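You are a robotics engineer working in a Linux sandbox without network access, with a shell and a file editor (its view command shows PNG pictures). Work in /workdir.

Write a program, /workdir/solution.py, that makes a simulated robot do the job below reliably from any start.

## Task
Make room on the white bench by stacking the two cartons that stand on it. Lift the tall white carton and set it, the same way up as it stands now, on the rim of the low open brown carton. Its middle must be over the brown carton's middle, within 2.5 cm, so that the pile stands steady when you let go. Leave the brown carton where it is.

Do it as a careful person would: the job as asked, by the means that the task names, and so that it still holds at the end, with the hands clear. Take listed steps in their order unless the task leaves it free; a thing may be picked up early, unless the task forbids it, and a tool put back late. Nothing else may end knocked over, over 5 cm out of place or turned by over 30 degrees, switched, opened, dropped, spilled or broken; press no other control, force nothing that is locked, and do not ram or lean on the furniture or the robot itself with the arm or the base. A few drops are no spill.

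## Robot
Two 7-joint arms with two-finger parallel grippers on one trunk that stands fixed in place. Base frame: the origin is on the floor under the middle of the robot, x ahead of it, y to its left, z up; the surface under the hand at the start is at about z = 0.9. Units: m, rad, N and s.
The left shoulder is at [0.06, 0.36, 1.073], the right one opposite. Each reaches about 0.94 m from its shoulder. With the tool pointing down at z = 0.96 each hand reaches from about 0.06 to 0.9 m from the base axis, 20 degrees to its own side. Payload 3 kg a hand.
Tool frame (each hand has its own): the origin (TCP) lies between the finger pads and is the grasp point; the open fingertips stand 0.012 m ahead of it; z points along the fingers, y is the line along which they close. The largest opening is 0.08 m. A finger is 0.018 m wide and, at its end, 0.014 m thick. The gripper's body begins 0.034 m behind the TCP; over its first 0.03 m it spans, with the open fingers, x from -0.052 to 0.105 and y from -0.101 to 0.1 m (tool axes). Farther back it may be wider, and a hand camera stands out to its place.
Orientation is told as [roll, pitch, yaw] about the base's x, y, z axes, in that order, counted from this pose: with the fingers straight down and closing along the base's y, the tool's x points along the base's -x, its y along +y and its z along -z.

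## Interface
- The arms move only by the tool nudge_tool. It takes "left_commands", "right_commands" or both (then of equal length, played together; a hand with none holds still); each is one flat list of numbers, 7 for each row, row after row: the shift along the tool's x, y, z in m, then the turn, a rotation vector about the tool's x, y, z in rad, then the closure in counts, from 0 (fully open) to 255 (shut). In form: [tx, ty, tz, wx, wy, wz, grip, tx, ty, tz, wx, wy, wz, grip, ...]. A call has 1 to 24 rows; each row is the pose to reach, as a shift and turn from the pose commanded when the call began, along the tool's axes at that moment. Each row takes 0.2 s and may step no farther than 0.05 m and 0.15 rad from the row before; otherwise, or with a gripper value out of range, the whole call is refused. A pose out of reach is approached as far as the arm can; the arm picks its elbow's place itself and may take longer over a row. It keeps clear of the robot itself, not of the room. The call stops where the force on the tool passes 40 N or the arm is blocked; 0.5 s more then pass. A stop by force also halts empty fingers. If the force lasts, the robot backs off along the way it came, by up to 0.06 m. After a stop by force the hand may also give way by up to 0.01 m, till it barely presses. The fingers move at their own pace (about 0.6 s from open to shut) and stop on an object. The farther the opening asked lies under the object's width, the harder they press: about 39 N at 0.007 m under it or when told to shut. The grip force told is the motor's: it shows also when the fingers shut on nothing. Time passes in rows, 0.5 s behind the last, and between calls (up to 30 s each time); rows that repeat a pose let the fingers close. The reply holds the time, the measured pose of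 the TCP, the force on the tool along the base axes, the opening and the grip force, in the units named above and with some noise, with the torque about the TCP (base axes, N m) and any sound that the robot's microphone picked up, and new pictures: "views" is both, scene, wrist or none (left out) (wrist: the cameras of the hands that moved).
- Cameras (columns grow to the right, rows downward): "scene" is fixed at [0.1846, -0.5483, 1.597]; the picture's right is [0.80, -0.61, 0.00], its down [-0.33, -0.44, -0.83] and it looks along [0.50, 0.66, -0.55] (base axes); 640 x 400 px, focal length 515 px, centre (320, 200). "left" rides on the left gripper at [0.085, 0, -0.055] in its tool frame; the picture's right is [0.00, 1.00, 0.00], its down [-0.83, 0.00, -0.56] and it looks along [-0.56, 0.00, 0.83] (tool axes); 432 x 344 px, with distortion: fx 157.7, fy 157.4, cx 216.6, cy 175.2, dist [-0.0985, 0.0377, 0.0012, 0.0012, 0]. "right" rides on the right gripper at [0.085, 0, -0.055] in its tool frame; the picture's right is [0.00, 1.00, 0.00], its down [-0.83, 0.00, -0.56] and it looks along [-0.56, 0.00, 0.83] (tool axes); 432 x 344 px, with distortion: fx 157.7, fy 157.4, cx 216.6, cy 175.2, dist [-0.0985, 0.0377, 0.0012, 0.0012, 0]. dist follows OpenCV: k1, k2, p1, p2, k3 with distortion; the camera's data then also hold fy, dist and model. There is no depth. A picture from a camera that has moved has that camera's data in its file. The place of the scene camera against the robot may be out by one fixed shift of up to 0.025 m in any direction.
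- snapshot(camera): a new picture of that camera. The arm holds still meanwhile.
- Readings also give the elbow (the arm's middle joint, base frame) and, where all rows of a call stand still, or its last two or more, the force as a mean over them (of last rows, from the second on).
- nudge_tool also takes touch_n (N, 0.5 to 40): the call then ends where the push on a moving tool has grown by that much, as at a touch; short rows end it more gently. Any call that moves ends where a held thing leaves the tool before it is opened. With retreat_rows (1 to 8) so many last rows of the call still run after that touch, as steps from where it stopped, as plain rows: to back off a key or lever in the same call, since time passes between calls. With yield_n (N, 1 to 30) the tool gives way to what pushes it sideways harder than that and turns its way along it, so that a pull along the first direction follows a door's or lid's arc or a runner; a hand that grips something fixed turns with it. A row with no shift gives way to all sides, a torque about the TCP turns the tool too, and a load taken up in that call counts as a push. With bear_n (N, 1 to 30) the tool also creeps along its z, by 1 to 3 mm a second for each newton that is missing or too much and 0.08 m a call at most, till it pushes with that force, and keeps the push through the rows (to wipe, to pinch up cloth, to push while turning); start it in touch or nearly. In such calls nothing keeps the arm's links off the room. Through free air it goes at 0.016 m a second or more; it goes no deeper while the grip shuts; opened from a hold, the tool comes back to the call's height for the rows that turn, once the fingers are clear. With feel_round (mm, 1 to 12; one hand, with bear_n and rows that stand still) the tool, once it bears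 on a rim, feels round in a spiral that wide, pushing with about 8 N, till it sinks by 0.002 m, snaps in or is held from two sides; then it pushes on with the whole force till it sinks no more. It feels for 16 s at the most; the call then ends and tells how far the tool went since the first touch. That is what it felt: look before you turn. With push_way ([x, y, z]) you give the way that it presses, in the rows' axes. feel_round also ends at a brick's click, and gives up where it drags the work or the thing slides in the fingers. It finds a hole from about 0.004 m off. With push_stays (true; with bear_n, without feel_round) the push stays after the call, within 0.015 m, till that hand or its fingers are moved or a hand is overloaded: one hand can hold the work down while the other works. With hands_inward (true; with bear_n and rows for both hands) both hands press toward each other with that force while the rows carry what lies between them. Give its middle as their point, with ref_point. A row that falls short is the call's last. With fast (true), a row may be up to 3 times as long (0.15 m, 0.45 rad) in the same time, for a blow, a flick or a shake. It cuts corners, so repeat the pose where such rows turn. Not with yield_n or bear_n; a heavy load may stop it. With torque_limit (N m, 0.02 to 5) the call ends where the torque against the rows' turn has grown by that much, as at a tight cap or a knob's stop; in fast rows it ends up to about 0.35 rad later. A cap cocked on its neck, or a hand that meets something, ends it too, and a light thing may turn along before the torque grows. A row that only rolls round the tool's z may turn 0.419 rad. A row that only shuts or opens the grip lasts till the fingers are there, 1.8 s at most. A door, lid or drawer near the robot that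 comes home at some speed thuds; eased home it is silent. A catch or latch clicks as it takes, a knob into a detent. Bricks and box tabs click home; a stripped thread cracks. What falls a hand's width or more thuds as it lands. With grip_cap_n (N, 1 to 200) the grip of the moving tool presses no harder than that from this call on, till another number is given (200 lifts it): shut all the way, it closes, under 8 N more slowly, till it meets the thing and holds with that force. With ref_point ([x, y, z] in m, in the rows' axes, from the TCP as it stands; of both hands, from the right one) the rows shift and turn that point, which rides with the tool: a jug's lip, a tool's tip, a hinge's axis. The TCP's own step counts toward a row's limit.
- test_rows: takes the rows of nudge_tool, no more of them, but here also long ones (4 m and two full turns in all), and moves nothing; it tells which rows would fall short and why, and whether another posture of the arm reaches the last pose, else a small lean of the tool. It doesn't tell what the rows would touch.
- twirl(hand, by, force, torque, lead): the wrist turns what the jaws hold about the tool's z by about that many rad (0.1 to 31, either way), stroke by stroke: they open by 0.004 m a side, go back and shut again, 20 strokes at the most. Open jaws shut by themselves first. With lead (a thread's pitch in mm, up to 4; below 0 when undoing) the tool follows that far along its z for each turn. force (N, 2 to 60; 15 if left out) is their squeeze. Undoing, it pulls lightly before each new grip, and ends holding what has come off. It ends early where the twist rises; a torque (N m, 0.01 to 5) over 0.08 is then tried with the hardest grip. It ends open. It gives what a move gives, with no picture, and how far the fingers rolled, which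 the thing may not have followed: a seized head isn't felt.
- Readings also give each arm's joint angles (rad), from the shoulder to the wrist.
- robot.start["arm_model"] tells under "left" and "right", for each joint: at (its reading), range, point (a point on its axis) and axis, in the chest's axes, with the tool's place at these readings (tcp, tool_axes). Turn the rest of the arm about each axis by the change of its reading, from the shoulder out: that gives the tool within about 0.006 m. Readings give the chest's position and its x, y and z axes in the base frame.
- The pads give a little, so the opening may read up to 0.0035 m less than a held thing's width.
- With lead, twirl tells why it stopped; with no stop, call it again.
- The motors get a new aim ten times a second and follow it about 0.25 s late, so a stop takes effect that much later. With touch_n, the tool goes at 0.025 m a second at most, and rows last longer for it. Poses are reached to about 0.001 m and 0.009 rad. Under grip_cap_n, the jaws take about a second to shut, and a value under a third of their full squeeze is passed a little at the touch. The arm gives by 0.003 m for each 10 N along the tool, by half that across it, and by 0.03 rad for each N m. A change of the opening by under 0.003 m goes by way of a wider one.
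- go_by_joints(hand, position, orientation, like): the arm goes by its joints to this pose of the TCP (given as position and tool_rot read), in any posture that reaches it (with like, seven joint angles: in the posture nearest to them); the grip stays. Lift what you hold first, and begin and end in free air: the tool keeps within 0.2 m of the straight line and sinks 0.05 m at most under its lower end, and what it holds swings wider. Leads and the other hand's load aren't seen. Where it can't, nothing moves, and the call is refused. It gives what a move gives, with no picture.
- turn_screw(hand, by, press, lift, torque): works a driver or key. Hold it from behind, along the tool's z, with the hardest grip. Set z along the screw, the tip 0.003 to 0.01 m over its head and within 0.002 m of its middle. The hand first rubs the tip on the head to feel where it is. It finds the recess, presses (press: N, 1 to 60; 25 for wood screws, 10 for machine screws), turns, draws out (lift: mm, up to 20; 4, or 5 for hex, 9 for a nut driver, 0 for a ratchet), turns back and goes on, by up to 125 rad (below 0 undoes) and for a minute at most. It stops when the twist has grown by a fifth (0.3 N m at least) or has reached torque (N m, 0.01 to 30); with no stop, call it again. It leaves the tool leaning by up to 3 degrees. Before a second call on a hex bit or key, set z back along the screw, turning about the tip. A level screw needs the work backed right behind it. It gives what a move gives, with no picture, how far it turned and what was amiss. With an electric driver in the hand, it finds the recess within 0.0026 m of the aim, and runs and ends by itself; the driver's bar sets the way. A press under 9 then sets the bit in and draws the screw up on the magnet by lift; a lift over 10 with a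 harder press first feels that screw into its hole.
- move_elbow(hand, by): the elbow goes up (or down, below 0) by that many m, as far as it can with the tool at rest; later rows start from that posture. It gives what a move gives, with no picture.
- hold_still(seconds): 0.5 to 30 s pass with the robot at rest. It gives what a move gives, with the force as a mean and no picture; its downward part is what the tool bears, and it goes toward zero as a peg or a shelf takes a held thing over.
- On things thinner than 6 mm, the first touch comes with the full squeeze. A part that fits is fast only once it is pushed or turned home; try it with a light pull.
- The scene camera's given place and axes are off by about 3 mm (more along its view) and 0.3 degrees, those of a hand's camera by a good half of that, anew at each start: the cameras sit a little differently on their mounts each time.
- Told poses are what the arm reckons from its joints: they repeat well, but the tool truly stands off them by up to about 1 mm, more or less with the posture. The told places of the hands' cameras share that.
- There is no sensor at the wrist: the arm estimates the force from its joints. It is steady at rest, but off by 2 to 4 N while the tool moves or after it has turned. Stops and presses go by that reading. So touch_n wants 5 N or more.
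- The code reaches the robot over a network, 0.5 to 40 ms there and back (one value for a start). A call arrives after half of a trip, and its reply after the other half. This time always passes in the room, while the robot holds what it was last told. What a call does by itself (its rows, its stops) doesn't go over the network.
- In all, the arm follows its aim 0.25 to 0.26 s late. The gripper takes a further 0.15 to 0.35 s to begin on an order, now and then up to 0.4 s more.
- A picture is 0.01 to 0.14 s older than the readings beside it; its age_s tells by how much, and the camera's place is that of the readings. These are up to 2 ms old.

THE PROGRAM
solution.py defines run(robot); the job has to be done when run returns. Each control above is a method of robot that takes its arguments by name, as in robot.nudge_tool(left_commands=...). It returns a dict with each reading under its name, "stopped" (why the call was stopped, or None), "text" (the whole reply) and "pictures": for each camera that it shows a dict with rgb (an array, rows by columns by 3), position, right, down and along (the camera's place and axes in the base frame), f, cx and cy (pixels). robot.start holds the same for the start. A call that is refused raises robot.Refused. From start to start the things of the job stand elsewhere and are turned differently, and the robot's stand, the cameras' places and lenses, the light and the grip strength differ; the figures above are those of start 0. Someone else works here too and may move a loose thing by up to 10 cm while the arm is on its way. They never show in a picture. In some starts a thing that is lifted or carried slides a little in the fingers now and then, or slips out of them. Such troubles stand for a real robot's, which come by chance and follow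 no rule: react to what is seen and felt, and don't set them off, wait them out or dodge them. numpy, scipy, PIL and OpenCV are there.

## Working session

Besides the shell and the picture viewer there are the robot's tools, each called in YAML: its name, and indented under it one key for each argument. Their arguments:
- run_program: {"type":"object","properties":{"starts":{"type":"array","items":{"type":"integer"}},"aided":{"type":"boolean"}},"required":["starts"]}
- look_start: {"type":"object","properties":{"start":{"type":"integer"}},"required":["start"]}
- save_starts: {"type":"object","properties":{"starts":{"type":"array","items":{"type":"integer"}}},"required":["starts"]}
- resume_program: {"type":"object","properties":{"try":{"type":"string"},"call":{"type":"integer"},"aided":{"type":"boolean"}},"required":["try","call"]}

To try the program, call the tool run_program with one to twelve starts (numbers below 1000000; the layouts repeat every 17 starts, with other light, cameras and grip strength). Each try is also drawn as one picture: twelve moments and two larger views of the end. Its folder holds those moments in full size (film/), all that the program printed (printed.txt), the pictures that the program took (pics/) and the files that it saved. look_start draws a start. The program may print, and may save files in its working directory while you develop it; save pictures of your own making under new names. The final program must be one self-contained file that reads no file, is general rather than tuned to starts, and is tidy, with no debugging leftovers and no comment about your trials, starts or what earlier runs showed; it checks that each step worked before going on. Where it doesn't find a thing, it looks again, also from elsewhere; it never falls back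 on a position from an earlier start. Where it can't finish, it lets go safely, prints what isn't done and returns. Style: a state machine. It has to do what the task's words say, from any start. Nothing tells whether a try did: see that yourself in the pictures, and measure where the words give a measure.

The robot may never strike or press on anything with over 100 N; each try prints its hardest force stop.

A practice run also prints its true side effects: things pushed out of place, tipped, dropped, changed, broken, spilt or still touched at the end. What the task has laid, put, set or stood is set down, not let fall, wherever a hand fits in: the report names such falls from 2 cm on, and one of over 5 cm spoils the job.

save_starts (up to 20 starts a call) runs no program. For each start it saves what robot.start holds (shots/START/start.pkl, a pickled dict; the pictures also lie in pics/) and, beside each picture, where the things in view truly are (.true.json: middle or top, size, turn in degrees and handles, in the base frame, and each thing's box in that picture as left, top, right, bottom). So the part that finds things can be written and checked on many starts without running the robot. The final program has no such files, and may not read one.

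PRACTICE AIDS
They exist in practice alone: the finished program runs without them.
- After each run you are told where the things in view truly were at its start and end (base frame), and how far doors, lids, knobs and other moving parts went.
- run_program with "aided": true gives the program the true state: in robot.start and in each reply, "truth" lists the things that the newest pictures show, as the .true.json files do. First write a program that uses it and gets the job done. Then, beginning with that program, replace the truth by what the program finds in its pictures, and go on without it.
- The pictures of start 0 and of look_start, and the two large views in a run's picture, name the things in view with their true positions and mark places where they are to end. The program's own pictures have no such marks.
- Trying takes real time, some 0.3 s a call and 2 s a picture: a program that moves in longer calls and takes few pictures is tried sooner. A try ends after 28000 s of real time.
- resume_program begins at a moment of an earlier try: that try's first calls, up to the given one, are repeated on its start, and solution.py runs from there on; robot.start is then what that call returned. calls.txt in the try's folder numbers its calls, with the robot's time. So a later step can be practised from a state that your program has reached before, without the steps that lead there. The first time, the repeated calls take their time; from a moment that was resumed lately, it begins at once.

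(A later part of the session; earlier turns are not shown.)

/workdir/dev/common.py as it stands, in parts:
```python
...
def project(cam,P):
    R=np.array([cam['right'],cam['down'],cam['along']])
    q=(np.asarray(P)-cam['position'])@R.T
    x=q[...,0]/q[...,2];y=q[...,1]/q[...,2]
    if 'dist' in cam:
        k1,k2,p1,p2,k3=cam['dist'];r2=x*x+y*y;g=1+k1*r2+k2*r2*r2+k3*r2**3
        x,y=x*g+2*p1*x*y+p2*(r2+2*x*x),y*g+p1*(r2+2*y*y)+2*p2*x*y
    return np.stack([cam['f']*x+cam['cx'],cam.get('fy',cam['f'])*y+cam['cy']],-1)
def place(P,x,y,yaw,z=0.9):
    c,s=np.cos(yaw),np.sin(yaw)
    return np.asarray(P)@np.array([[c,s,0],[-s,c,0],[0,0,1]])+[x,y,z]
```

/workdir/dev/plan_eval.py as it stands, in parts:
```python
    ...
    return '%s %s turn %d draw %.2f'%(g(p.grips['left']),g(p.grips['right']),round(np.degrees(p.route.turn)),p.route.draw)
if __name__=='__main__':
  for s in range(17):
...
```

```bash
cd /workdir; cat src/20_plan.py
```

```text
# ------------------------------------------------------------------ planning

FLANGE_BACK, WRIST_OFFSET = 0.207, 0.088     # from the TCP back to the wrist's centre
UPPER_ARM, FOREARM = 0.3266, 0.3928
MAX_STRETCH = 0.708
TWIST_RANGE = {"left": (-3.45, 1.9), "right": (-1.9, 3.45)}
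CARRY_GAP = 0.045                            # between the carton's foot and the rim


@dataclass
class Grip:
    """One hand's poses in the white carton's frame."""
    hover: np.ndarray       # clear of the carton
    ready: np.ndarray       # in place, not yet touching
    hold: np.ndarray
    pinches: bool           # False: it braces a wall with shut fingers
    cost: float


def pinch(edge, axes, depth, cost):
    hold = pose(edge + depth * axes[:, 2], axes)
    return Grip(shifted(hold, -(depth + 0.035) * axes[:, 2]), hold, hold, True, cost)


def side_pinches(side):
    """Pinches on a side wall's sloping edge, next to the roof, where the weight hangs."""
    grips = []
    for lean, depth, cost in ((25, 0.029, 0.0), (12, 0.029, 0.5), (0, 0.029, 1.2), (33, 0.025, 0.8)):
        axes = turn([-1, 0, 0], np.radians(lean))
        edge = np.array([side * (HALF_W - WALL / 2), 0, HEIGHT]) + 0.02 * axes[:, 1]
        grips.append(pinch(edge, axes @ turn(UP, np.pi / 2) @ TOOL_DOWN, depth, cost + 0.5))
        if lean <= 25:
            grips.append(pinch(edge, axes @ turn(UP, -np.pi / 2) @ TOOL_DOWN, depth, cost))
    return grips


def front_pinches():
    edge = np.array([0, HALF_D - WALL / 2, FRONT_H])
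    return [pinch(edge, turn(UP, heading) @ turn([0, 1, 0], np.radians(lean)) @ TOOL_DOWN, depth, cost)
            for heading in (0, np.pi) for lean, depth, cost in ((0, 0.029, 0.0), (12, 0.023, 1.0))]


def back_braces():
    """Fingertips high on the back wall: sagging about the front pinch wedges the carton."""
    grips = []
    for (lean, roll, height, cost), heading in itertools.product(
            ((33, 0, 0.172, 0.0), (45, 25, 0.165, 0.7), (45, -25, 0.165, 0.7)), (1, -1)):
        axes = (turn([0, 1, 0], np.radians(roll)) @ turn([1, 0, 0], np.radians(lean))
                @ turn(UP, heading * np.pi / 2) @ TOOL_DOWN)
        tip = axes @ [np.sign(axes[1, 0]) * 0.009, 0, 0.012]
        hold = pose(np.array([0, -HALF_D, height]) - tip, axes)
        grips.append(Grip(shifted(hold, [0, -0.035, 0.06]), shifted(hold, [0, -0.015, 0]), hold, False,
                          cost + (0.3 if heading < 0 else 0)))
    return grips


# Each way to hold: its cost, then the choices of the left hand and of the right.
WAYS_TO_HOLD = [(0.0, side_pinches(1), side_pinches(-1)), (0.0, side_pinches(-1), side_pinches(1)),
                (2.0, front_pinches(), back_braces()), (2.0, back_braces(), front_pinches())]


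def unit(v):
    return v / np.linalg.norm(v, axis=-1, keepdims=True)


def lean_and_heading(axes):
    """A tool's orientation as a turn about the vertical, followed by a lean."""
    z, x = axes[..., 2], axes[..., 0]
    level = x - (x[..., 2] / (z[..., 2] - 1))[..., None] * (z - UP)
    lean = np.cross(-UP, z)
    sine = np.linalg.norm(lean, axis=-1, keepdims=True)
    return lean * np.arctan2(sine, -z[..., 2:]) / (sine + 1e-12), np.arctan2(-level[..., 1], -level[..., 0])


class Reach:
    """What the arms can do, from their lengths; poses may come in arrays."""

    def __init__(self, start):
        chest = np.array(start["chest position"])
        self.shoulder = {h: chest + start["arm_model"][h]["point"][0] for h in HANDS}

    def wrist(self, hand, tool):
        z = tool[..., :3, 2]
        arm = tool[..., :3, 3] - FLANGE_BACK * z - self.shoulder[hand]
        across = arm - z * (arm * z).sum(-1, keepdims=True)
        return self.shoulder[hand] + arm - WRIST_OFFSET * unit(across)

    def stretch(self, hand, tool):
        return np.linalg.norm(self.wrist(hand, tool) - self.shoulder[hand], axis=-1)

    def bearing(self, hand, tool):
        arm = tool[..., :3, 3] - FLANGE_BACK * tool[..., :3, 2] - self.shoulder[hand]
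        return np.arctan2(arm[..., 1], arm[..., 0])

    def twist(self, hand, tool):
        """About how far the last joint is turned."""
        middle = np.mean(TWIST_RANGE[hand])
        return middle + wrap(lean_and_heading(tool[..., :3, :3])[1] - self.bearing(hand, tool) - middle)

    def strain(self, hand, tools):
        """A cost for passing through these poses in turn (last axis); infinite if out of reach."""
        stretch, twist = self.stretch(hand, tools), np.unwrap(self.twist(hand, tools))
        spare = np.minimum(twist.min(-1) - TWIST_RANGE[hand][0], TWIST_RANGE[hand][1] - twist.max(-1))
        cost = (np.maximum(0, stretch.max(-1) - 0.65) / 0.03) ** 2 + 2 * np.maximum(0, 0.4 - spare)
        return np.where((stretch.max(-1) < MAX_STRETCH) & (stretch.min(-1) > 0.25) & (spare > 0), cost, np.inf)

    def balls(self, hand, tool):
        """The forearm and hand as balls, with the elbow up: centres and radii."""
        wrist, shoulder = self.wrist(hand, tool), self.shoulder[hand]
        span = np.linalg.norm(wrist - shoulder, axis=-1, keepdims=True)
        along = (wrist - shoulder) / span
        foot = (span ** 2 + UPPER_ARM ** 2 - FOREARM ** 2) / (2 * span)
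        rise = np.sqrt(np.maximum(0, UPPER_ARM ** 2 - foot ** 2))
        elbow = shoulder + foot * along + rise * unit(UP - along * along[..., 2:])
        arm = np.stack([elbow + s * (wrist - elbow) for s in np.linspace(0, 1, 6)], -2)
        hand_points = np.einsum("...ij,kj->...ki", tool[..., :3, :3], HAND_BALLS[:, :3]) + tool[..., None, :3, 3]
        return np.concatenate([arm, hand_points], -2), np.r_[[0.07] * 6, HAND_BALLS[:, 3]]

    def arms_gap(self, tools):
        (a, ra), (b, rb) = (self.balls(h, tools[h]) for h in HANDS)
        return (np.linalg.norm(a[..., None, :] - b[..., None, :, :], axis=-1) - ra[:, None] - rb).min()

    def free_path(self, hand, a, b, steps):
        """Poses from a to b, turning the way that the last joint allows."""
        leans = [lean_and_heading(t[:3, :3])[0] for t in (a, b)]
        headings = [self.twist(hand, t) + self.bearing(hand, t) for t in (a, b)]
        return [pose(a[:3, 3] + s * (b[:3, 3] - a[:3, 3]),
                     turn(leans[0] + s * (leans[1] - leans[0]), 1)
                     @ turn(UP, headings[0] + s * (headings[1] - headings[0])) @ TOOL_DOWN)
                for s in np.arange(1, steps + 1) / steps]


HAND_BALLS = np.array([[0, 0, -0.24, 0.06], [0, 0, -0.18, 0.055], [0, 0, -0.12, 0.055],
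                       [0, -0.065, -0.07, 0.038], [0, 0.065, -0.07, 0.038], [0, 0, -0.07, 0.045],
                       [0.085, 0, -0.058, 0.024], [0, -0.047, -0.008, 0.02], [0, 0.047, -0.008, 0.02]])


def distance_from_carton(carton, points):
    """About how far points lie outside the white carton's hull."""
    x, y, z = np.moveaxis(transform(np.linalg.inv(carton), points), -1, 0)
    return np.max([abs(x) - HALF_W, abs(y) - HALF_D, z - HEIGHT,
                   (z - HEIGHT) * np.cos(SLOPE) + y * np.sin(SLOPE)], 0)


def subdivided(poses, steps):
    return [poses[0]] + [between(a, b, s) for a, b in zip(poses, poses[1:])
                         for s in np.arange(1, steps + 1) / steps]


@dataclass
class Route:
    """How the carton travels: it is drawn toward the robot while low, and turns while high."""
    turn: float
    draw: float
    cost: float

    def poses(self, white, goal):
        x, y, _ = white[:3, 3]
        yaw, high = yaw_of(white), goal[2] + CARRY_GAP
        return [white, shifted(white, [0, 0, 0.02]), standing(x - self.draw, y, high, yaw),
                standing(goal[0], goal[1], high, yaw + self.turn), standing(*goal, yaw + self.turn)]


ROUTES = [Route(np.radians(t), d, abs(t) / 45 + 12 * d) for t in range(-75, 76, 15) for d in (0, 0.05, 0.1)]


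@dataclass
class Plan:
    grips: dict
    route: Route

    def tools(self, carton, which="hold"):
        return {h: carton @ getattr(g, which) for h, g in self.grips.items()}


def ranked_plans(reach, white, brown, goal):
    """Grips and routes that the arms should manage, the most comfortable first."""
    rim, routes, paths = transform(brown, RIM), [], []
    for route in ROUTES:
        poses = route.poses(white, goal)
        gaps = [gap(transform(p, FOOT), rim) for p in subdivided(poses[:3], 3)]
        if route.draw == 0 or min(gaps) > min(0.03, gaps[0] - 0.001):
            routes.append(route)
            paths.append(subdivided(poses, 2))
    paths = np.array(paths)
    found = []
    for base_cost, *choices in WAYS_TO_HOLD:
        options = {}
        for hand, grips in zip(HANDS, choices):
            tools = np.array([np.concatenate([paths[:, :1] @ g.hover, paths @ g.hold, paths[:, -1:] @ g.hover], 1)
                              for g in grips])
            options[hand] = grips, tools, reach.strain(hand, tools) + [[g.cost] for g in grips]
        for k, route in enumerate(routes):
            best = [[i for i in np.argsort(options[h][2][:, k])[:4] if np.isfinite(options[h][2][i, k])]
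                    for h in HANDS]
            for pair in itertools.product(*best):
                picks = dict(zip(HANDS, pair))
                room = reach.arms_gap({h: options[h][1][i, k] for h, i in picks.items()})
                if room > 0.02:
                    cost = (base_cost + route.cost + sum(options[h][2][i, k] for h, i in picks.items())
                            + (max(0, 0.09 - room) / 0.03) ** 2)
                    found.append((cost, Plan({h: options[h][0][i] for h, i in picks.items()}, route)))
    return [plan for _, plan in sorted(found, key=lambda item: item[0])]


def way_in(reach, hand, start, white, grip):
    """A pose above the grip's hover that the hand can pass without brushing the carton."""
    hover = white @ grip.hover
    for rise in (0.1, 0.07, 0.04, 0.0):
        above = shifted(hover, max(0.0, white[2, 3] + HEIGHT + rise - hover[2, 3]) * UP)
        tools = np.array(reach.free_path(hand, start, above, 12))
        centres, radii = reach.balls(hand, tools)
        if reach.stretch(hand, above) < MAX_STRETCH and (distance_from_carton(white, centres) - radii).min() > -0.005:
            return above
    return None
```

```bash
cd /workdir; cat src/30_arms.py; cat dev/aided_driver.py; cat dev/common.py
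```

```text
# -------------------------------------------------------------------- motion

OPEN, SHUT = 0, 255
ROWS_PER_CALL = 20


class Arms:
    """Moves both hands together and keeps track of the poses they were told."""

    def __init__(self, robot):
        self.robot, self.reading = robot, robot.start
        self.reach = Reach(robot.start)
        self.closure = {h: OPEN for h in HANDS}
        self.told = {h: self.measured(h) for h in HANDS}

    def measured(self, hand):
        axes = Rotation.from_euler("xyz", self.reading[hand + "_tool_rot"]).as_matrix() @ TOOL_DOWN
        return pose(self.reading[hand + "_position"], axes)

    def width(self, hand):
        return self.reading[hand + "_grip_width"]

    def force(self, hand):
        return np.array(self.reading.get(hand + "_mean force", self.reading[hand + "_wrist_force"]))

    def rows(self, paths):
        commands = {}
        for hand, path in paths.items():
            rows, last = [], np.zeros(3)
            for tool in path:
                step = np.linalg.inv(self.told[hand]) @ tool
                spin = Rotation.from_matrix(step[:3, :3]).as_rotvec()
                if np.linalg.norm(spin - last) > np.pi:
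                    spin -= 2 * np.pi * unit(spin)
                rows += [*step[:3, 3], *spin, self.closure[hand]]
                last = spin
            commands[hand + "_commands"] = [float(v) for v in rows]
        return commands

    def can_follow(self, paths):
        reply = self.robot.test_rows(**self.rows(paths))
        return not any("short" in key for key in reply)

    def follow(self, paths, **options):
        """Play the poses, one a row.  Returns why that ended early, or None."""
        for first in range(0, len(next(iter(paths.values()))), ROWS_PER_CALL):
            part = {h: path[first:first + ROWS_PER_CALL] for h, path in paths.items()}
            self.reading = self.robot.nudge_tool(**self.rows(part), **options)
            trouble = self.reading["stopped"]
            for hand, path in part.items():
                distance, angle = difference(self.measured(hand), path[-1])
                if not trouble and (distance > 0.012 or angle > 0.08):
                    trouble = f"the {hand} hand fell short"
            self.told.update({h: self.measured(h) if trouble else path[-1] for h, path in part.items()})
            if trouble:
                return trouble
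        return None

    def go(self, targets, stride=0.04, **options):
        """Move hands in straight lines."""
        fine = {h: [self.told[h]] + self.reach.free_path(h, self.told[h], t, 8) for h, t in targets.items()}
        steps = row_count(fine, stride)
        return self.follow({h: self.reach.free_path(h, self.told[h], t, steps) for h, t in targets.items()},
                           **options)

    def carry(self, hands, start, end, stride, **options):
        """Move hands as one body with a frame that goes from start to end."""
        grips = {h: np.linalg.inv(start) @ self.told[h] for h in hands}
        steps = row_count({h: [f @ g for f in subdivided([start, end], 8)] for h, g in grips.items()}, stride)
        frames = subdivided([start, end], steps)[1:]
        return self.follow({h: [f @ g for f in frames] for h, g in grips.items()}, **options)

    def set_fingers(self, closures):
        self.closure.update(closures)
        return self.follow({h: [self.told[h]] * 2 for h in closures})

    def rest(self, seconds=0.5):
        self.reading = self.robot.hold_still(seconds=seconds)


def row_count(paths, stride):
    """How many rows these evenly divided paths need."""
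    need = 1.0
    for path in paths.values():
        distance, angle = np.max([difference(a, b) for a, b in zip(path, path[1:])], 0) * (len(path) - 1)
        need = max(need, distance / stride, angle / min(0.13, 4 * stride))
    return int(np.ceil(need))

_print=print
def print(*a):
    with open('log.txt','a') as f: _print(*a,file=f)
def run(robot):
    arms=Arms(robot); reach=arms.reach; known={}
    def note(tag,trouble=None):
        L=arms.reading
        known.update({t['name']:t for t in L.get('truth',[])})
        w,b=known['narrow parts carton'],known['small carton']
        print(f"{L['clock']:5.1f} {tag:8s}",w['centre'],w['yaw'],'tilt',w['tilt'],'foot',w['foot_top_z'][0],'| b',b['centre'][:2],b['yaw'],'|',
              *[f"{np.round(arms.force(h)).astype(int).tolist()} {arms.width(h)*1000:.1f}" for h in HANDS],(trouble or '')[:70])
        return standing(*w['centre'][:2],w['foot_top_z'][0],np.radians(w['yaw'])),standing(*b['centre'][:2],.9,np.radians(b['yaw']))
    def desc(p):
        def g(x):
            for w,(c,a,b) in enumerate(WAYS_TO_HOLD):
                if any(x is y for y in a): return 'way%d L%d'%(w,[x is y for y in a].index(True))
                if any(x is y for y in b): return 'R%d'%[x is y for y in b].index(True)
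        return '%s %s turn %d draw %.2f'%(g(p.grips['left']),g(p.grips['right']),round(np.degrees(p.route.turn)),p.route.draw)
    note('start')
    look={'left':pose([.42,.26,1.38],TOOL_DOWN),'right':pose([.42,-.26,1.38],TOOL_DOWN)}
    for attempt in range(3):
        white,brown=note('look',arms.go(look,views='both'))
        goal=brown[:3,3]+UP*RIM_H
        for plan in ranked_plans(reach,white,brown,goal)[:12]:
            above={h:way_in(reach,h,arms.told[h],white,plan.grips[h]) for h in HANDS}
            if any(a is None for a in above.values()): print('no way in',desc(plan)); continue
            route=plan.route.poses(white,goal)
            paths={h:reach.free_path(h,arms.told[h],above[h],5)+[white@g.hover]+[p@g.hold for p in subdivided(route,2)]+[route[-1]@g.hover] for h,g in plan.grips.items()}
            r=robot.test_rows(**arms.rows(paths)); print(desc(plan),'::',r['text'][:400])
            if not any('short' in k for k in r): break
        else: return
        w2,brown=note('above',arms.go(above,views='both'))
        if difference(w2,white)[0]>.01: continue
        w2,brown=note('hover',arms.go(plan.tools(white,'hover'),views='both'))
        if difference(w2,white)[0]>.01: continue
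        break
    note('ready',arms.go(plan.tools(white,'ready'),.015,views='both'))
    note('shut',arms.set_fingers({h:SHUT for h in HANDS}))
    print('grip force',arms.reading['left_gripper_force'],arms.reading['right_gripper_force'])
    for h,g in plan.grips.items():
        if not g.pinches:
            for d in (0.004,.012):
                note('brace',arms.go({h:white@shifted(g.hold,[0,d,0])},.004))
    route=plan.route.poses(white,brown[:3,3]+UP*RIM_H)
    route[-1]=shifted(route[-1],UP*.01)
    for a,b in zip(route,route[1:]):
        n=int(np.ceil(difference(a,b)[0]/.07)); P=subdivided([a,b],n)
        for p,q in zip(P,P[1:]):
            t=arms.carry(HANDS,p,q,.015,views='both'); note('carry',t)
            if t:
                arms.rest(2); note('after'); robot.snapshot(camera='scene'); return
    note('down',arms.carry(HANDS,route[-1],shifted(route[-1],-UP*.014),.004,touch_n=6))
    for h,g in plan.grips.items():
        if not g.pinches: note('unbrace',arms.go({h:shifted(arms.told[h],route[-1][:3,:3]@[0,-.02,0])},.005))
    note('open',arms.set_fingers({h:OPEN for h,g in plan.grips.items() if g.pinches}))
    note('out',arms.go(plan.tools(shifted(route[-1],-UP*.01),'hover'),views='both'))
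import json,pickle,cv2,numpy as np
def truth(s):
    T={}
    for c in ['scene','left','right']:
        for t in json.load(open(f'/workdir/shots/{s}/pics/000_{c}.true.json'))['things']: T[t['name']]=t
    return T
def start(s): return pickle.load(open(f'/workdir/shots/{s}/start.pkl','rb'))
def project(cam,P):
    R=np.array([cam['right'],cam['down'],cam['along']])
    q=(np.asarray(P)-cam['position'])@R.T
    x=q[...,0]/q[...,2];y=q[...,1]/q[...,2]
    if 'dist' in cam:
        k1,k2,p1,p2,k3=cam['dist'];r2=x*x+y*y;g=1+k1*r2+k2*r2*r2+k3*r2**3
        x,y=x*g+2*p1*x*y+p2*(r2+2*x*x),y*g+p1*(r2+2*y*y)+2*p2*x*y
    return np.stack([cam['f']*x+cam['cx'],cam.get('fy',cam['f'])*y+cam['cy']],-1)
def place(P,x,y,yaw,z=0.9):
    c,s=np.cos(yaw),np.sin(yaw)
    return np.asarray(P)@np.array([[c,s,0],[-s,c,0],[0,0,1]])+[x,y,z]
```

```bash
cd /workdir; ls runs/008_start10 runs/008_start10/pics | head -80; cat runs/008_start10/log.txt; cat runs/008_start10/pics/001_left.json; cat shots/0/pics/000_scene.true.json | head -80
```

```text
runs/008_start10:
calls.txt
film
film.png
log.txt
pics
printed.txt
solution.py

runs/008_start10/pics:
000_left.json
000_left.png
000_right.json
000_right.png
000_scene.json
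000_scene.png
001_left.json
001_left.png
001_right.json
001_right.png
001_scene.json
001_scene.png
003_left.json
003_left.png
003_right.json
003_right.png
003_scene.json
003_scene.png
004_left.json
004_left.png
004_right.json
004_right.png
004_scene.json
004_scene.png
005_left.json
005_left.png
005_right.json
005_right.png
005_scene.json
005_scene.png
006_left.json
006_left.png
006_right.json
006_right.png
006_scene.json
006_scene.png
010_left.json
010_left.png
010_right.json
010_right.png
010_scene.json
010_scene.png
011_left.json
011_left.png
011_right.json
011_right.png
011_scene.json
011_scene.png
012_left.json
012_left.png
012_right.json
012_right.png
012_scene.json
012_scene.png
013_left.json
013_left.png
013_right.json
013_right.png
013_scene.json
013_scene.png
014_left.json
014_left.png
014_right.json
014_right.png
014_scene.json
014_scene.png
015_left.json
015_left.png
015_right.json
015_right.png
  0.0 start    [0.446, -0.131, 1.009] -178.0 tilt 0 foot 0.9 | b [0.759, 0.138] 89.0 | [0, 0, 0] 80.0 [0, 0, 0] 80.0 
  1.8 look     [0.446, -0.131, 1.009] -178.0 tilt 0 foot 0.9 | b [0.759, 0.138] 89.0 | [1, 1, 0] 80.0 [-1, 0, 0] 80.0 
way3 L2 R1 turn -15 draw 0.00 :: every row is in reach
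  8.0 above    [0.446, -0.131, 1.009] -178.0 tilt 0 foot 0.9 | b [0.759, 0.138] 89.0 | [-3, 4, 2] 80.0 [-1, -1, -1] 80.0 
  9.4 hover    [0.446, -0.131, 1.009] -178.0 tilt 0 foot 0.9 | b [0.759, 0.138] 89.0 | [-3, 4, 2] 80.0 [0, -2, 0] 80.0 
 11.1 ready    [0.446, -0.131, 1.009] -178.0 tilt 0 foot 0.9 | b [0.759, 0.138] 89.0 | [-4, 4, 2] 80.0 [0, -1, 0] 80.0 
 13.1 shut     [0.446, -0.131, 1.009] -178.0 tilt 0 foot 0.9 | b [0.759, 0.138] 89.0 | [-3, 4, 2] 0.0 [0, -1, -2] 2.9 
grip force 20.8 25.9
 14.6 brace    [0.446, -0.132, 1.009] -178.0 tilt 0 foot 0.9 | b [0.759, 0.138] 89.0 | [-3, 9, 2] 0.0 [0, -4, -1] 2.9 
 15.7 brace    [0.447, -0.135, 1.009] -178.0 tilt 0 foot 0.9 | b [0.759, 0.138] 89.0 | [-4, 18, 3] 0.0 [0, -12, -2] 2.9 
 16.7 carry    [0.447, -0.135, 1.027] -178.0 tilt 0 foot 0.918 | b [0.759, 0.138] 89.0 | [-4, 16, -1] 0.0 [-1, -15, -6] 2.9 
 18.1 carry    [0.447, -0.136, 1.079] -178.0 tilt 0 foot 0.969 | b [0.759, 0.138] 89.0 | [-4, 16, -1] 0.0 [1, -14, -7] 2.9 
 19.4 carry    [0.447, -0.136, 1.132] -178.0 tilt 0 foot 1.022 | b [0.759, 0.138] 89.0 | [-2, 16, 0] 0.0 [0, -13, -7] 2.9 
 21.0 carry    [0.5, -0.091, 1.133] 179.0 tilt 1 foot 1.022 | b [0.759, 0.138] 89.0 | [-4, 14, -1] 0.0 [-1, -14, -7] 2.9 
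 22.6 carry    [0.551, -0.046, 1.132] 177.0 tilt 0 foot 1.022 | b [0.759, 0.138] 89.0 | [-2, 13, 0] 0.0 [-2, -12, -6] 2.9 
 24.1 carry    [0.604, -0.002, 1.132] 175.0 tilt 0 foot 1.022 | b [0.759, 0.138] 89.0 | [-2, 13, 0] 0.0 [-1, -12, -6] 2.9 
 25.7 carry    [0.656, 0.042, 1.127] 172.0 tilt 1 foot 1.014 | b [0.759, 0.138] 89.0 | [-2, 14, 1] 0.0 [-2, -12, -7] 2.9 
 27.3 carry    [0.708, 0.087, 1.128] 169.0 tilt 2 foot 1.015 | b [0.759, 0.138] 89.0 | [-2, 12, 3] 0.0 [-2, -10, -8] 2.9 
 28.9 carry    [0.761, 0.131, 1.126] 167.0 tilt 2 foot 1.013 | b [0.759, 0.138] 89.0 | [-1, 13, 2] 0.0 [-2, -11, -10] 3.2 
 30.0 carry    [0.761, 0.132, 1.092] 167.0 tilt 2 foot 0.979 | b [0.759, 0.138] 89.0 | [-1, 12, 3] 0.0 [-2, -10, -8] 2.9 
 31.2 down     [0.761, 0.132, 1.09] 167.0 tilt 1 foot 0.98 | b [0.759, 0.139] 89.0 | [2, 2, 0] 0.0 [-2, -1, -2] 2.9 stopped in row 3 (left hand): the force on the tool changed by as much
 32.7 unbrace  [0.761, 0.132, 1.09] 167.0 tilt 1 foot 0.979 | b [0.759, 0.14] 89.0 | [0, 0, 0] 0.0 [-1, 0, -3] 2.9 
 34.5 open     [0.761, 0.13, 1.089] 167.0 tilt 0 foot 0.98 | b [0.759, 0.139] 89.0 | [0, 0, -1] 0.0 [-1, 2, -1] 79.8 
 35.4 out      [0.761, 0.13, 1.089] 167.0 tilt 0 foot 0.98 | b [0.759, 0.139] 89.0 | [0, 0, -1] 0.0 [0, 0, -1] 79.8 
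{"position": [0.3367, 0.2618, 1.4334], "right": [0.0019, 1.0, -0.0007], "down": [0.8269, -0.0012, 0.5623], "along": [0.5623, -0.0016, -0.8269], "f": 157.7, "cx": 216.6, "cy": 175.2, "fy": 157.4, "dist": [-0.0985, 0.0377, 0.0012, 0.0012, 0], "model": "radial", "age_s": 0.044}{"time_s": 0.0, "things": [{"name": "narrow parts carton", "centre": [0.591, -0.078, 1.009], "size": [0.265, 0.25, 0.218], "yaw": 145.0, "tilt": 0, "foot_top_z": [0.9, 1.118], "box": [253, 182, 445, 392]}, {"name": "small carton", "centre": [0.514, 0.243, 0.94], "size": [0.217, 0.158, 0.08], "yaw": -33.0, "tilt": 0, "foot_top_z": [0.9, 0.98], "box": [150, 197, 259, 278]}, {"name": "direction switch", "centre": [0.744, 0.432, 1.133], "moves": "turns", "axis": [0.0, -1.0, -0.01], "pivot": [0.747, 0.432, 1.132], "now": -12.0, "shut_open": [-12.0, 12.0]}, {"name": "cordless screwdriver", "centre": [0.767, 0.433, 1.055], "size": [0.038, 0.038, 0.195], "yaw": -90.0, "tilt": 1, "foot_top_z": [0.956, 1.153], "handles": [[0.767, 0.433, 1.077]], "box": [257, 95, 274, 139]}, {"name": "foam block", "centre": [0.63, -0.021, 1.006], "size": [0.18, 0.088, 0.206], "yaw": 145.0, "tilt": 0, "foot_top_z": [0.903, 1.109], "box": [285, 227, 398, 316]}, {"name": "test button", "centre": [0.595, 0.545, 0.948], "moves": "slides", "axis": [0.0, 0.0, -1.0], "now": -0.0, "shut_open": [0.0, 0.003], "box": [179, 159, 189, 164]}, {"name": "steel dish", "centre": [0.553, 0.425, 0.91], "size": [0.088, 0.086, 0.019], "yaw": -90.0, "tilt": 0, "foot_top_z": [0.9, 0.919], "box": [172, 188, 211, 200]}]}
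```

```bash
cd /workdir; python3 -c "
import cv2,numpy as np,glob
rows=[]
for r in ['007_start0','007_start2','008_start3','008_start6']:
    ims=[cv2.imread(f'runs/{r}/pics/001_{c}.png') for c in ['scene','left','right']]
    ims=[cv2.resize(i,(int(i.shape[1]*344/i.shape[0]),344)) for i in ims]
    rows.append(np.hstack(ims))
cv2.imwrite('pics/m1.png',np.vstack(rows))
"
```

```text
(no output)
```

View /workdir/pics/m1.png

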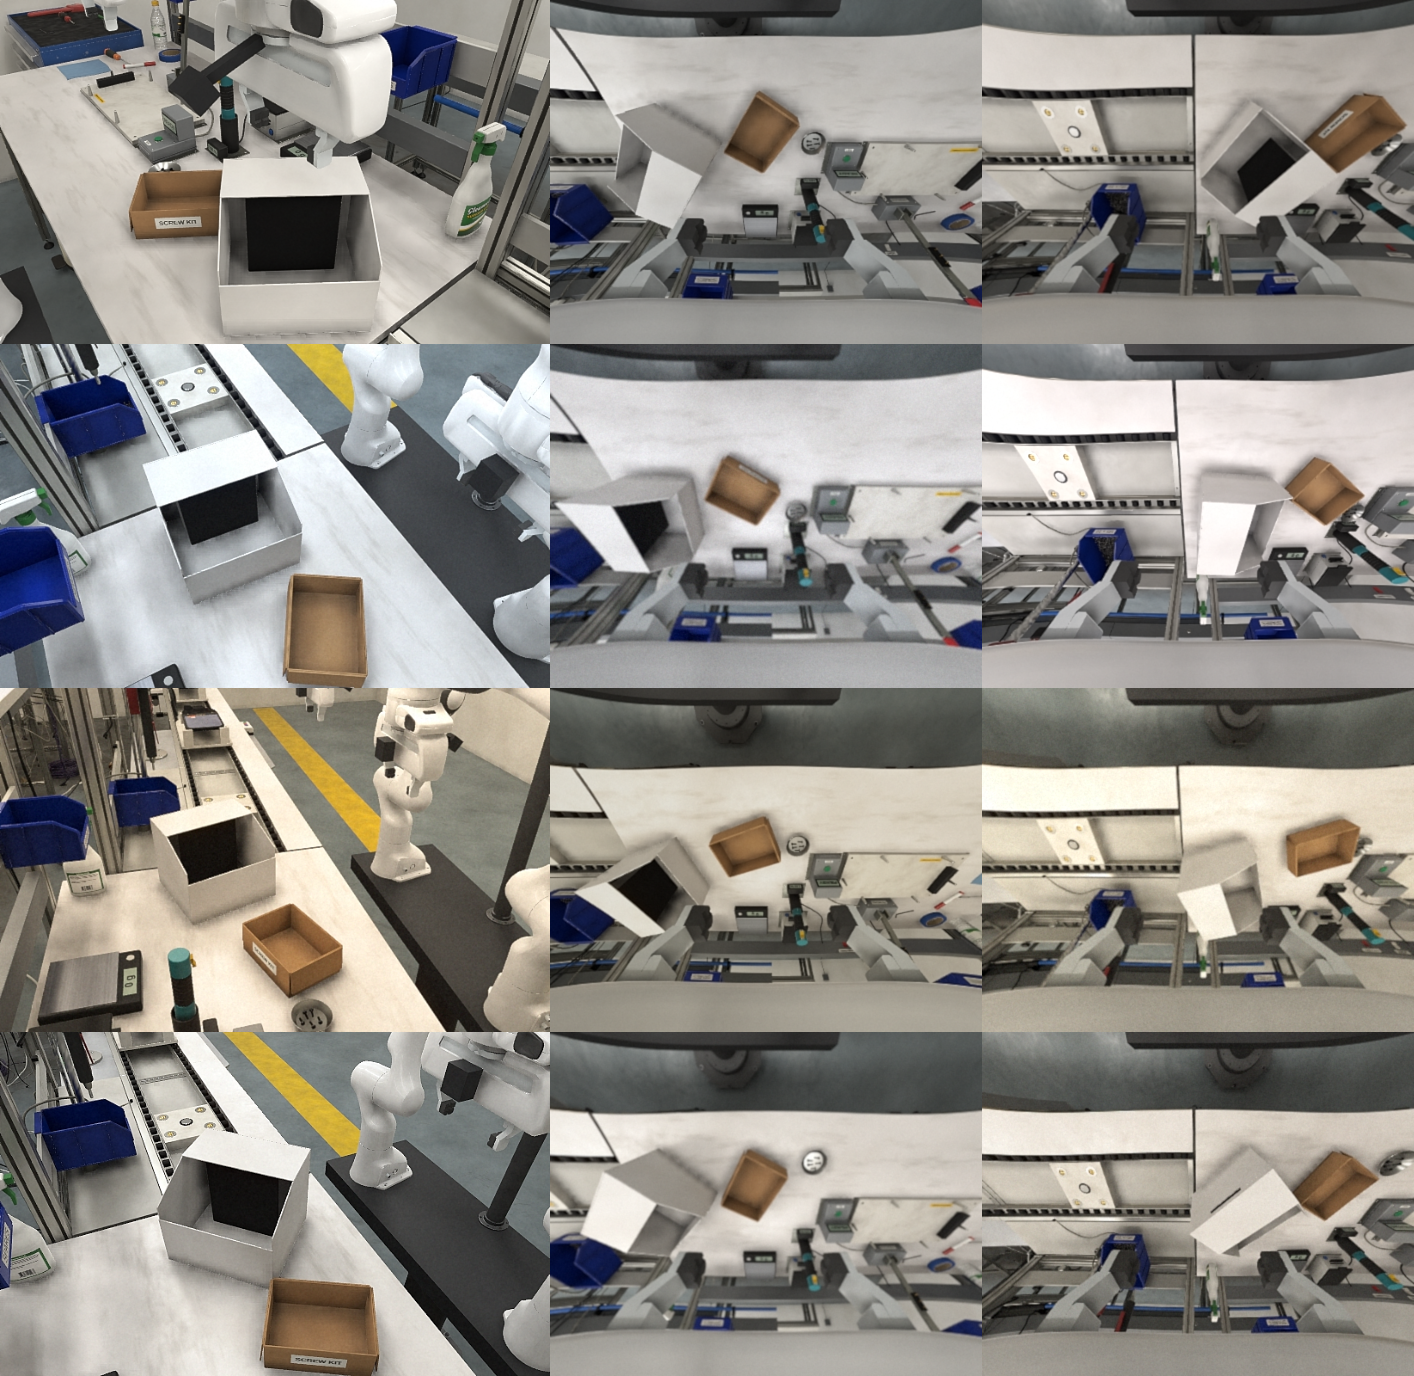

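```bash
cd /workdir; cat > dev/data.py <<'E'
import json,re,glob,cv2,numpy as np,os
def pic(run,n,c):
    f=f'/workdir/runs/{run}/pics/{n:03d}_{c}'
    if not os.path.exists(f+'.png'): return None
    d=json.load(open(f+'.json')); d['rgb']=cv2.imread(f+'.png')[:,:,::-1].copy(); return d
def log(run):
    f=f'/workdir/runs/{run}/log.txt'
    if not os.path.exists(f): f=f'/workdir/runs/{run}/printed.txt'
    out=[]
    for l in open(f):
        m=re.match(r'\s*([\d.]+) (\w+)\s+\[(.*?)\] (\S+) tilt (\S+) foot (\S+) \| b \[(.*?)\] (\S+)',l)
        if m: out.append(dict(t=float(m[1]),tag=m[2],w=eval(m[3]),wyaw=float(m[4]),tilt=float(m[5]),foot=float(m[6]),b=eval(m[7]),byaw=float(m[8])))
    return out
RUNS=sorted(os.path.basename(r) for r in glob.glob('/workdir/runs/00[78]_*'))
E
cat > dev/ov1.py <<'E'
import sys; sys.path.insert(0,'dev')
from data import *; from common import project,place
W,D,H,S,F=.1325,.125,.218,.16,.13
def edges():
    E=[]
    for s in (1,-1):
        x=s*W
        E+=[((x,-D,H),(x,0,H)),((x,0,H),(x,D,S)),((x,D,S),(x,D,0)),((x,D,0),(x,-D,0)),((x,-D,0),(x,-D,H))]
    for y,z in ((-D,H),(0,H),(D,F),(D,0),(-D,0)): E.append(((-W,y,z),(W,y,z)))
    return np.array(E)
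def bedges():
    L,Wd=.106,.075;E=[]
    c=[(-L,-Wd),(L,-Wd),(L,Wd),(-L,Wd)]
    for a,b in zip(c,c[1:]+c[:1]): E+=[((*a,0),(*b,0)),((*a,.08),(*b,.08)),((*a,0),(*a,.08))]
    return np.array(E)
def draw(p,L,k=2):
    im=cv2.resize(p['rgb'][:,:,::-1],None,fx=k,fy=k,interpolation=cv2.INTER_CUBIC)
    for E,c,yaw,z in ((edges(),L['w'],L['wyaw'],L['foot']),(bedges(),L['b'],L['byaw'],.9)):
        for a,b in E:
            P=place(a+(b-a)*np.linspace(0,1,14)[:,None],c[0],c[1],np.radians(yaw),z)
            P=P[(P-p['position'])@p['along']>.03]
            for u in project(p,P):
                if abs(u).max()<2000: cv2.circle(im,tuple(int(round(v)) for v in (u+.5)*k-.5),1,(0,0,255),-1)
    return im
if __name__=='__main__':
    ims=[]
    for r,n in (('007_start0',3),('008_start3',3)):
        L=log(r)[1]; 
        ims.append(np.hstack([draw(pic(r,n,c),L) for c in ('left','right')]))
    cv2.imwrite('pics/m1.png',np.vstack(ims))
E
python3 dev/ov1.py; for r in runs/007_*; do ls $r/pics | grep scene.png | tr '\n' ' '; echo; done; head -12 runs/007_start0/printed.txt
```

```text
000_scene.png 001_scene.png 003_scene.png 004_scene.png 005_scene.png 007_scene.png 008_scene.png 009_scene.png 010_scene.png 011_scene.png 012_scene.png 013_scene.png 014_scene.png 015_scene.png 018_scene.png 
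000_scene.png 001_scene.png 003_scene.png 004_scene.png 005_scene.png 010_scene.png 011_scene.png 012_scene.png 013_scene.png 014_scene.png 015_scene.png 016_scene.png 017_scene.png 018_scene.png 022_scene.png 
000_scene.png 001_scene.png 003_scene.png 004_scene.png 005_scene.png 011_scene.png 012_scene.png 013_scene.png 014_scene.png 015_scene.png 016_scene.png 017_scene.png 018_scene.png 022_scene.png 
000_scene.png 001_scene.png 003_scene.png 004_scene.png 005_scene.png 007_scene.png 008_scene.png 009_scene.png 010_scene.png 011_scene.png 012_scene.png 013_scene.png 014_scene.png 015_scene.png 018_scene.png 
  0.0 start    [0.591, -0.078, 1.009] 145.0 tilt 0 foot 0.9 | b [0.514, 0.243] -33.0 | [0, 0, 0] 80.0 [0, 0, 0] 80.0 
  2.3 look     [0.591, -0.078, 1.009] 145.0 tilt 0 foot 0.9 | b [0.514, 0.243] -33.0 | [-2, 0, 1] 80.0 [0, -1, 0] 80.0 
way0 L0 R1 turn 0 draw 0.00 :: every row is in reach
  7.6 above    [0.591, -0.078, 1.009] 145.0 tilt 0 foot 0.9 | b [0.514, 0.243] -33.0 | [1, -3, 2] 80.0 [0, -1, -1] 80.0 
  8.5 hover    [0.591, -0.078, 1.009] 145.0 tilt 0 foot 0.9 | b [0.514, 0.243] -33.0 | [0, -4, 2] 80.0 [-1, 0, 0] 80.0 
 10.2 ready    [0.591, -0.078, 1.009] 145.0 tilt 0 foot 0.9 | b [0.514, 0.243] -33.0 | [1, -4, 0] 80.0 [-1, 0, -2] 80.0 
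 11.9 shut     [0.591, -0.078, 1.009] 145.0 tilt 0 foot 0.9 | b [0.514, 0.243] -33.0 | [2, -3, 1] 2.9 [-1, 0, -1] 2.9 
grip force 39.0 39.5
 12.8 carry    [0.591, -0.078, 1.028] 145.0 tilt 0 foot 0.919 | b [0.514, 0.243] -33.0 | [0, -2, -3] 2.9 [0, 1, -6] 2.9 
 14.3 carry    [0.591, -0.078, 1.081] 145.0 tilt 0 foot 0.972 | b [0.514, 0.243] -33.0 | [3, -3, -3] 2.9 [-2, 1, -5] 2.9 
 15.7 carry    [0.591, -0.078, 1.133] 145.0 tilt 0 foot 1.024 | b [0.514, 0.243] -33.0 | [0, -3, -3] 2.9 [-1, 0, -5] 2.9 
 17.2 carry    [0.576, -0.014, 1.134] 145.0 tilt 0 foot 1.025 | b [0.514, 0.243] -33.0 | [3, -4, -1] 2.9 [-2, 0, -4] 2.9 
```

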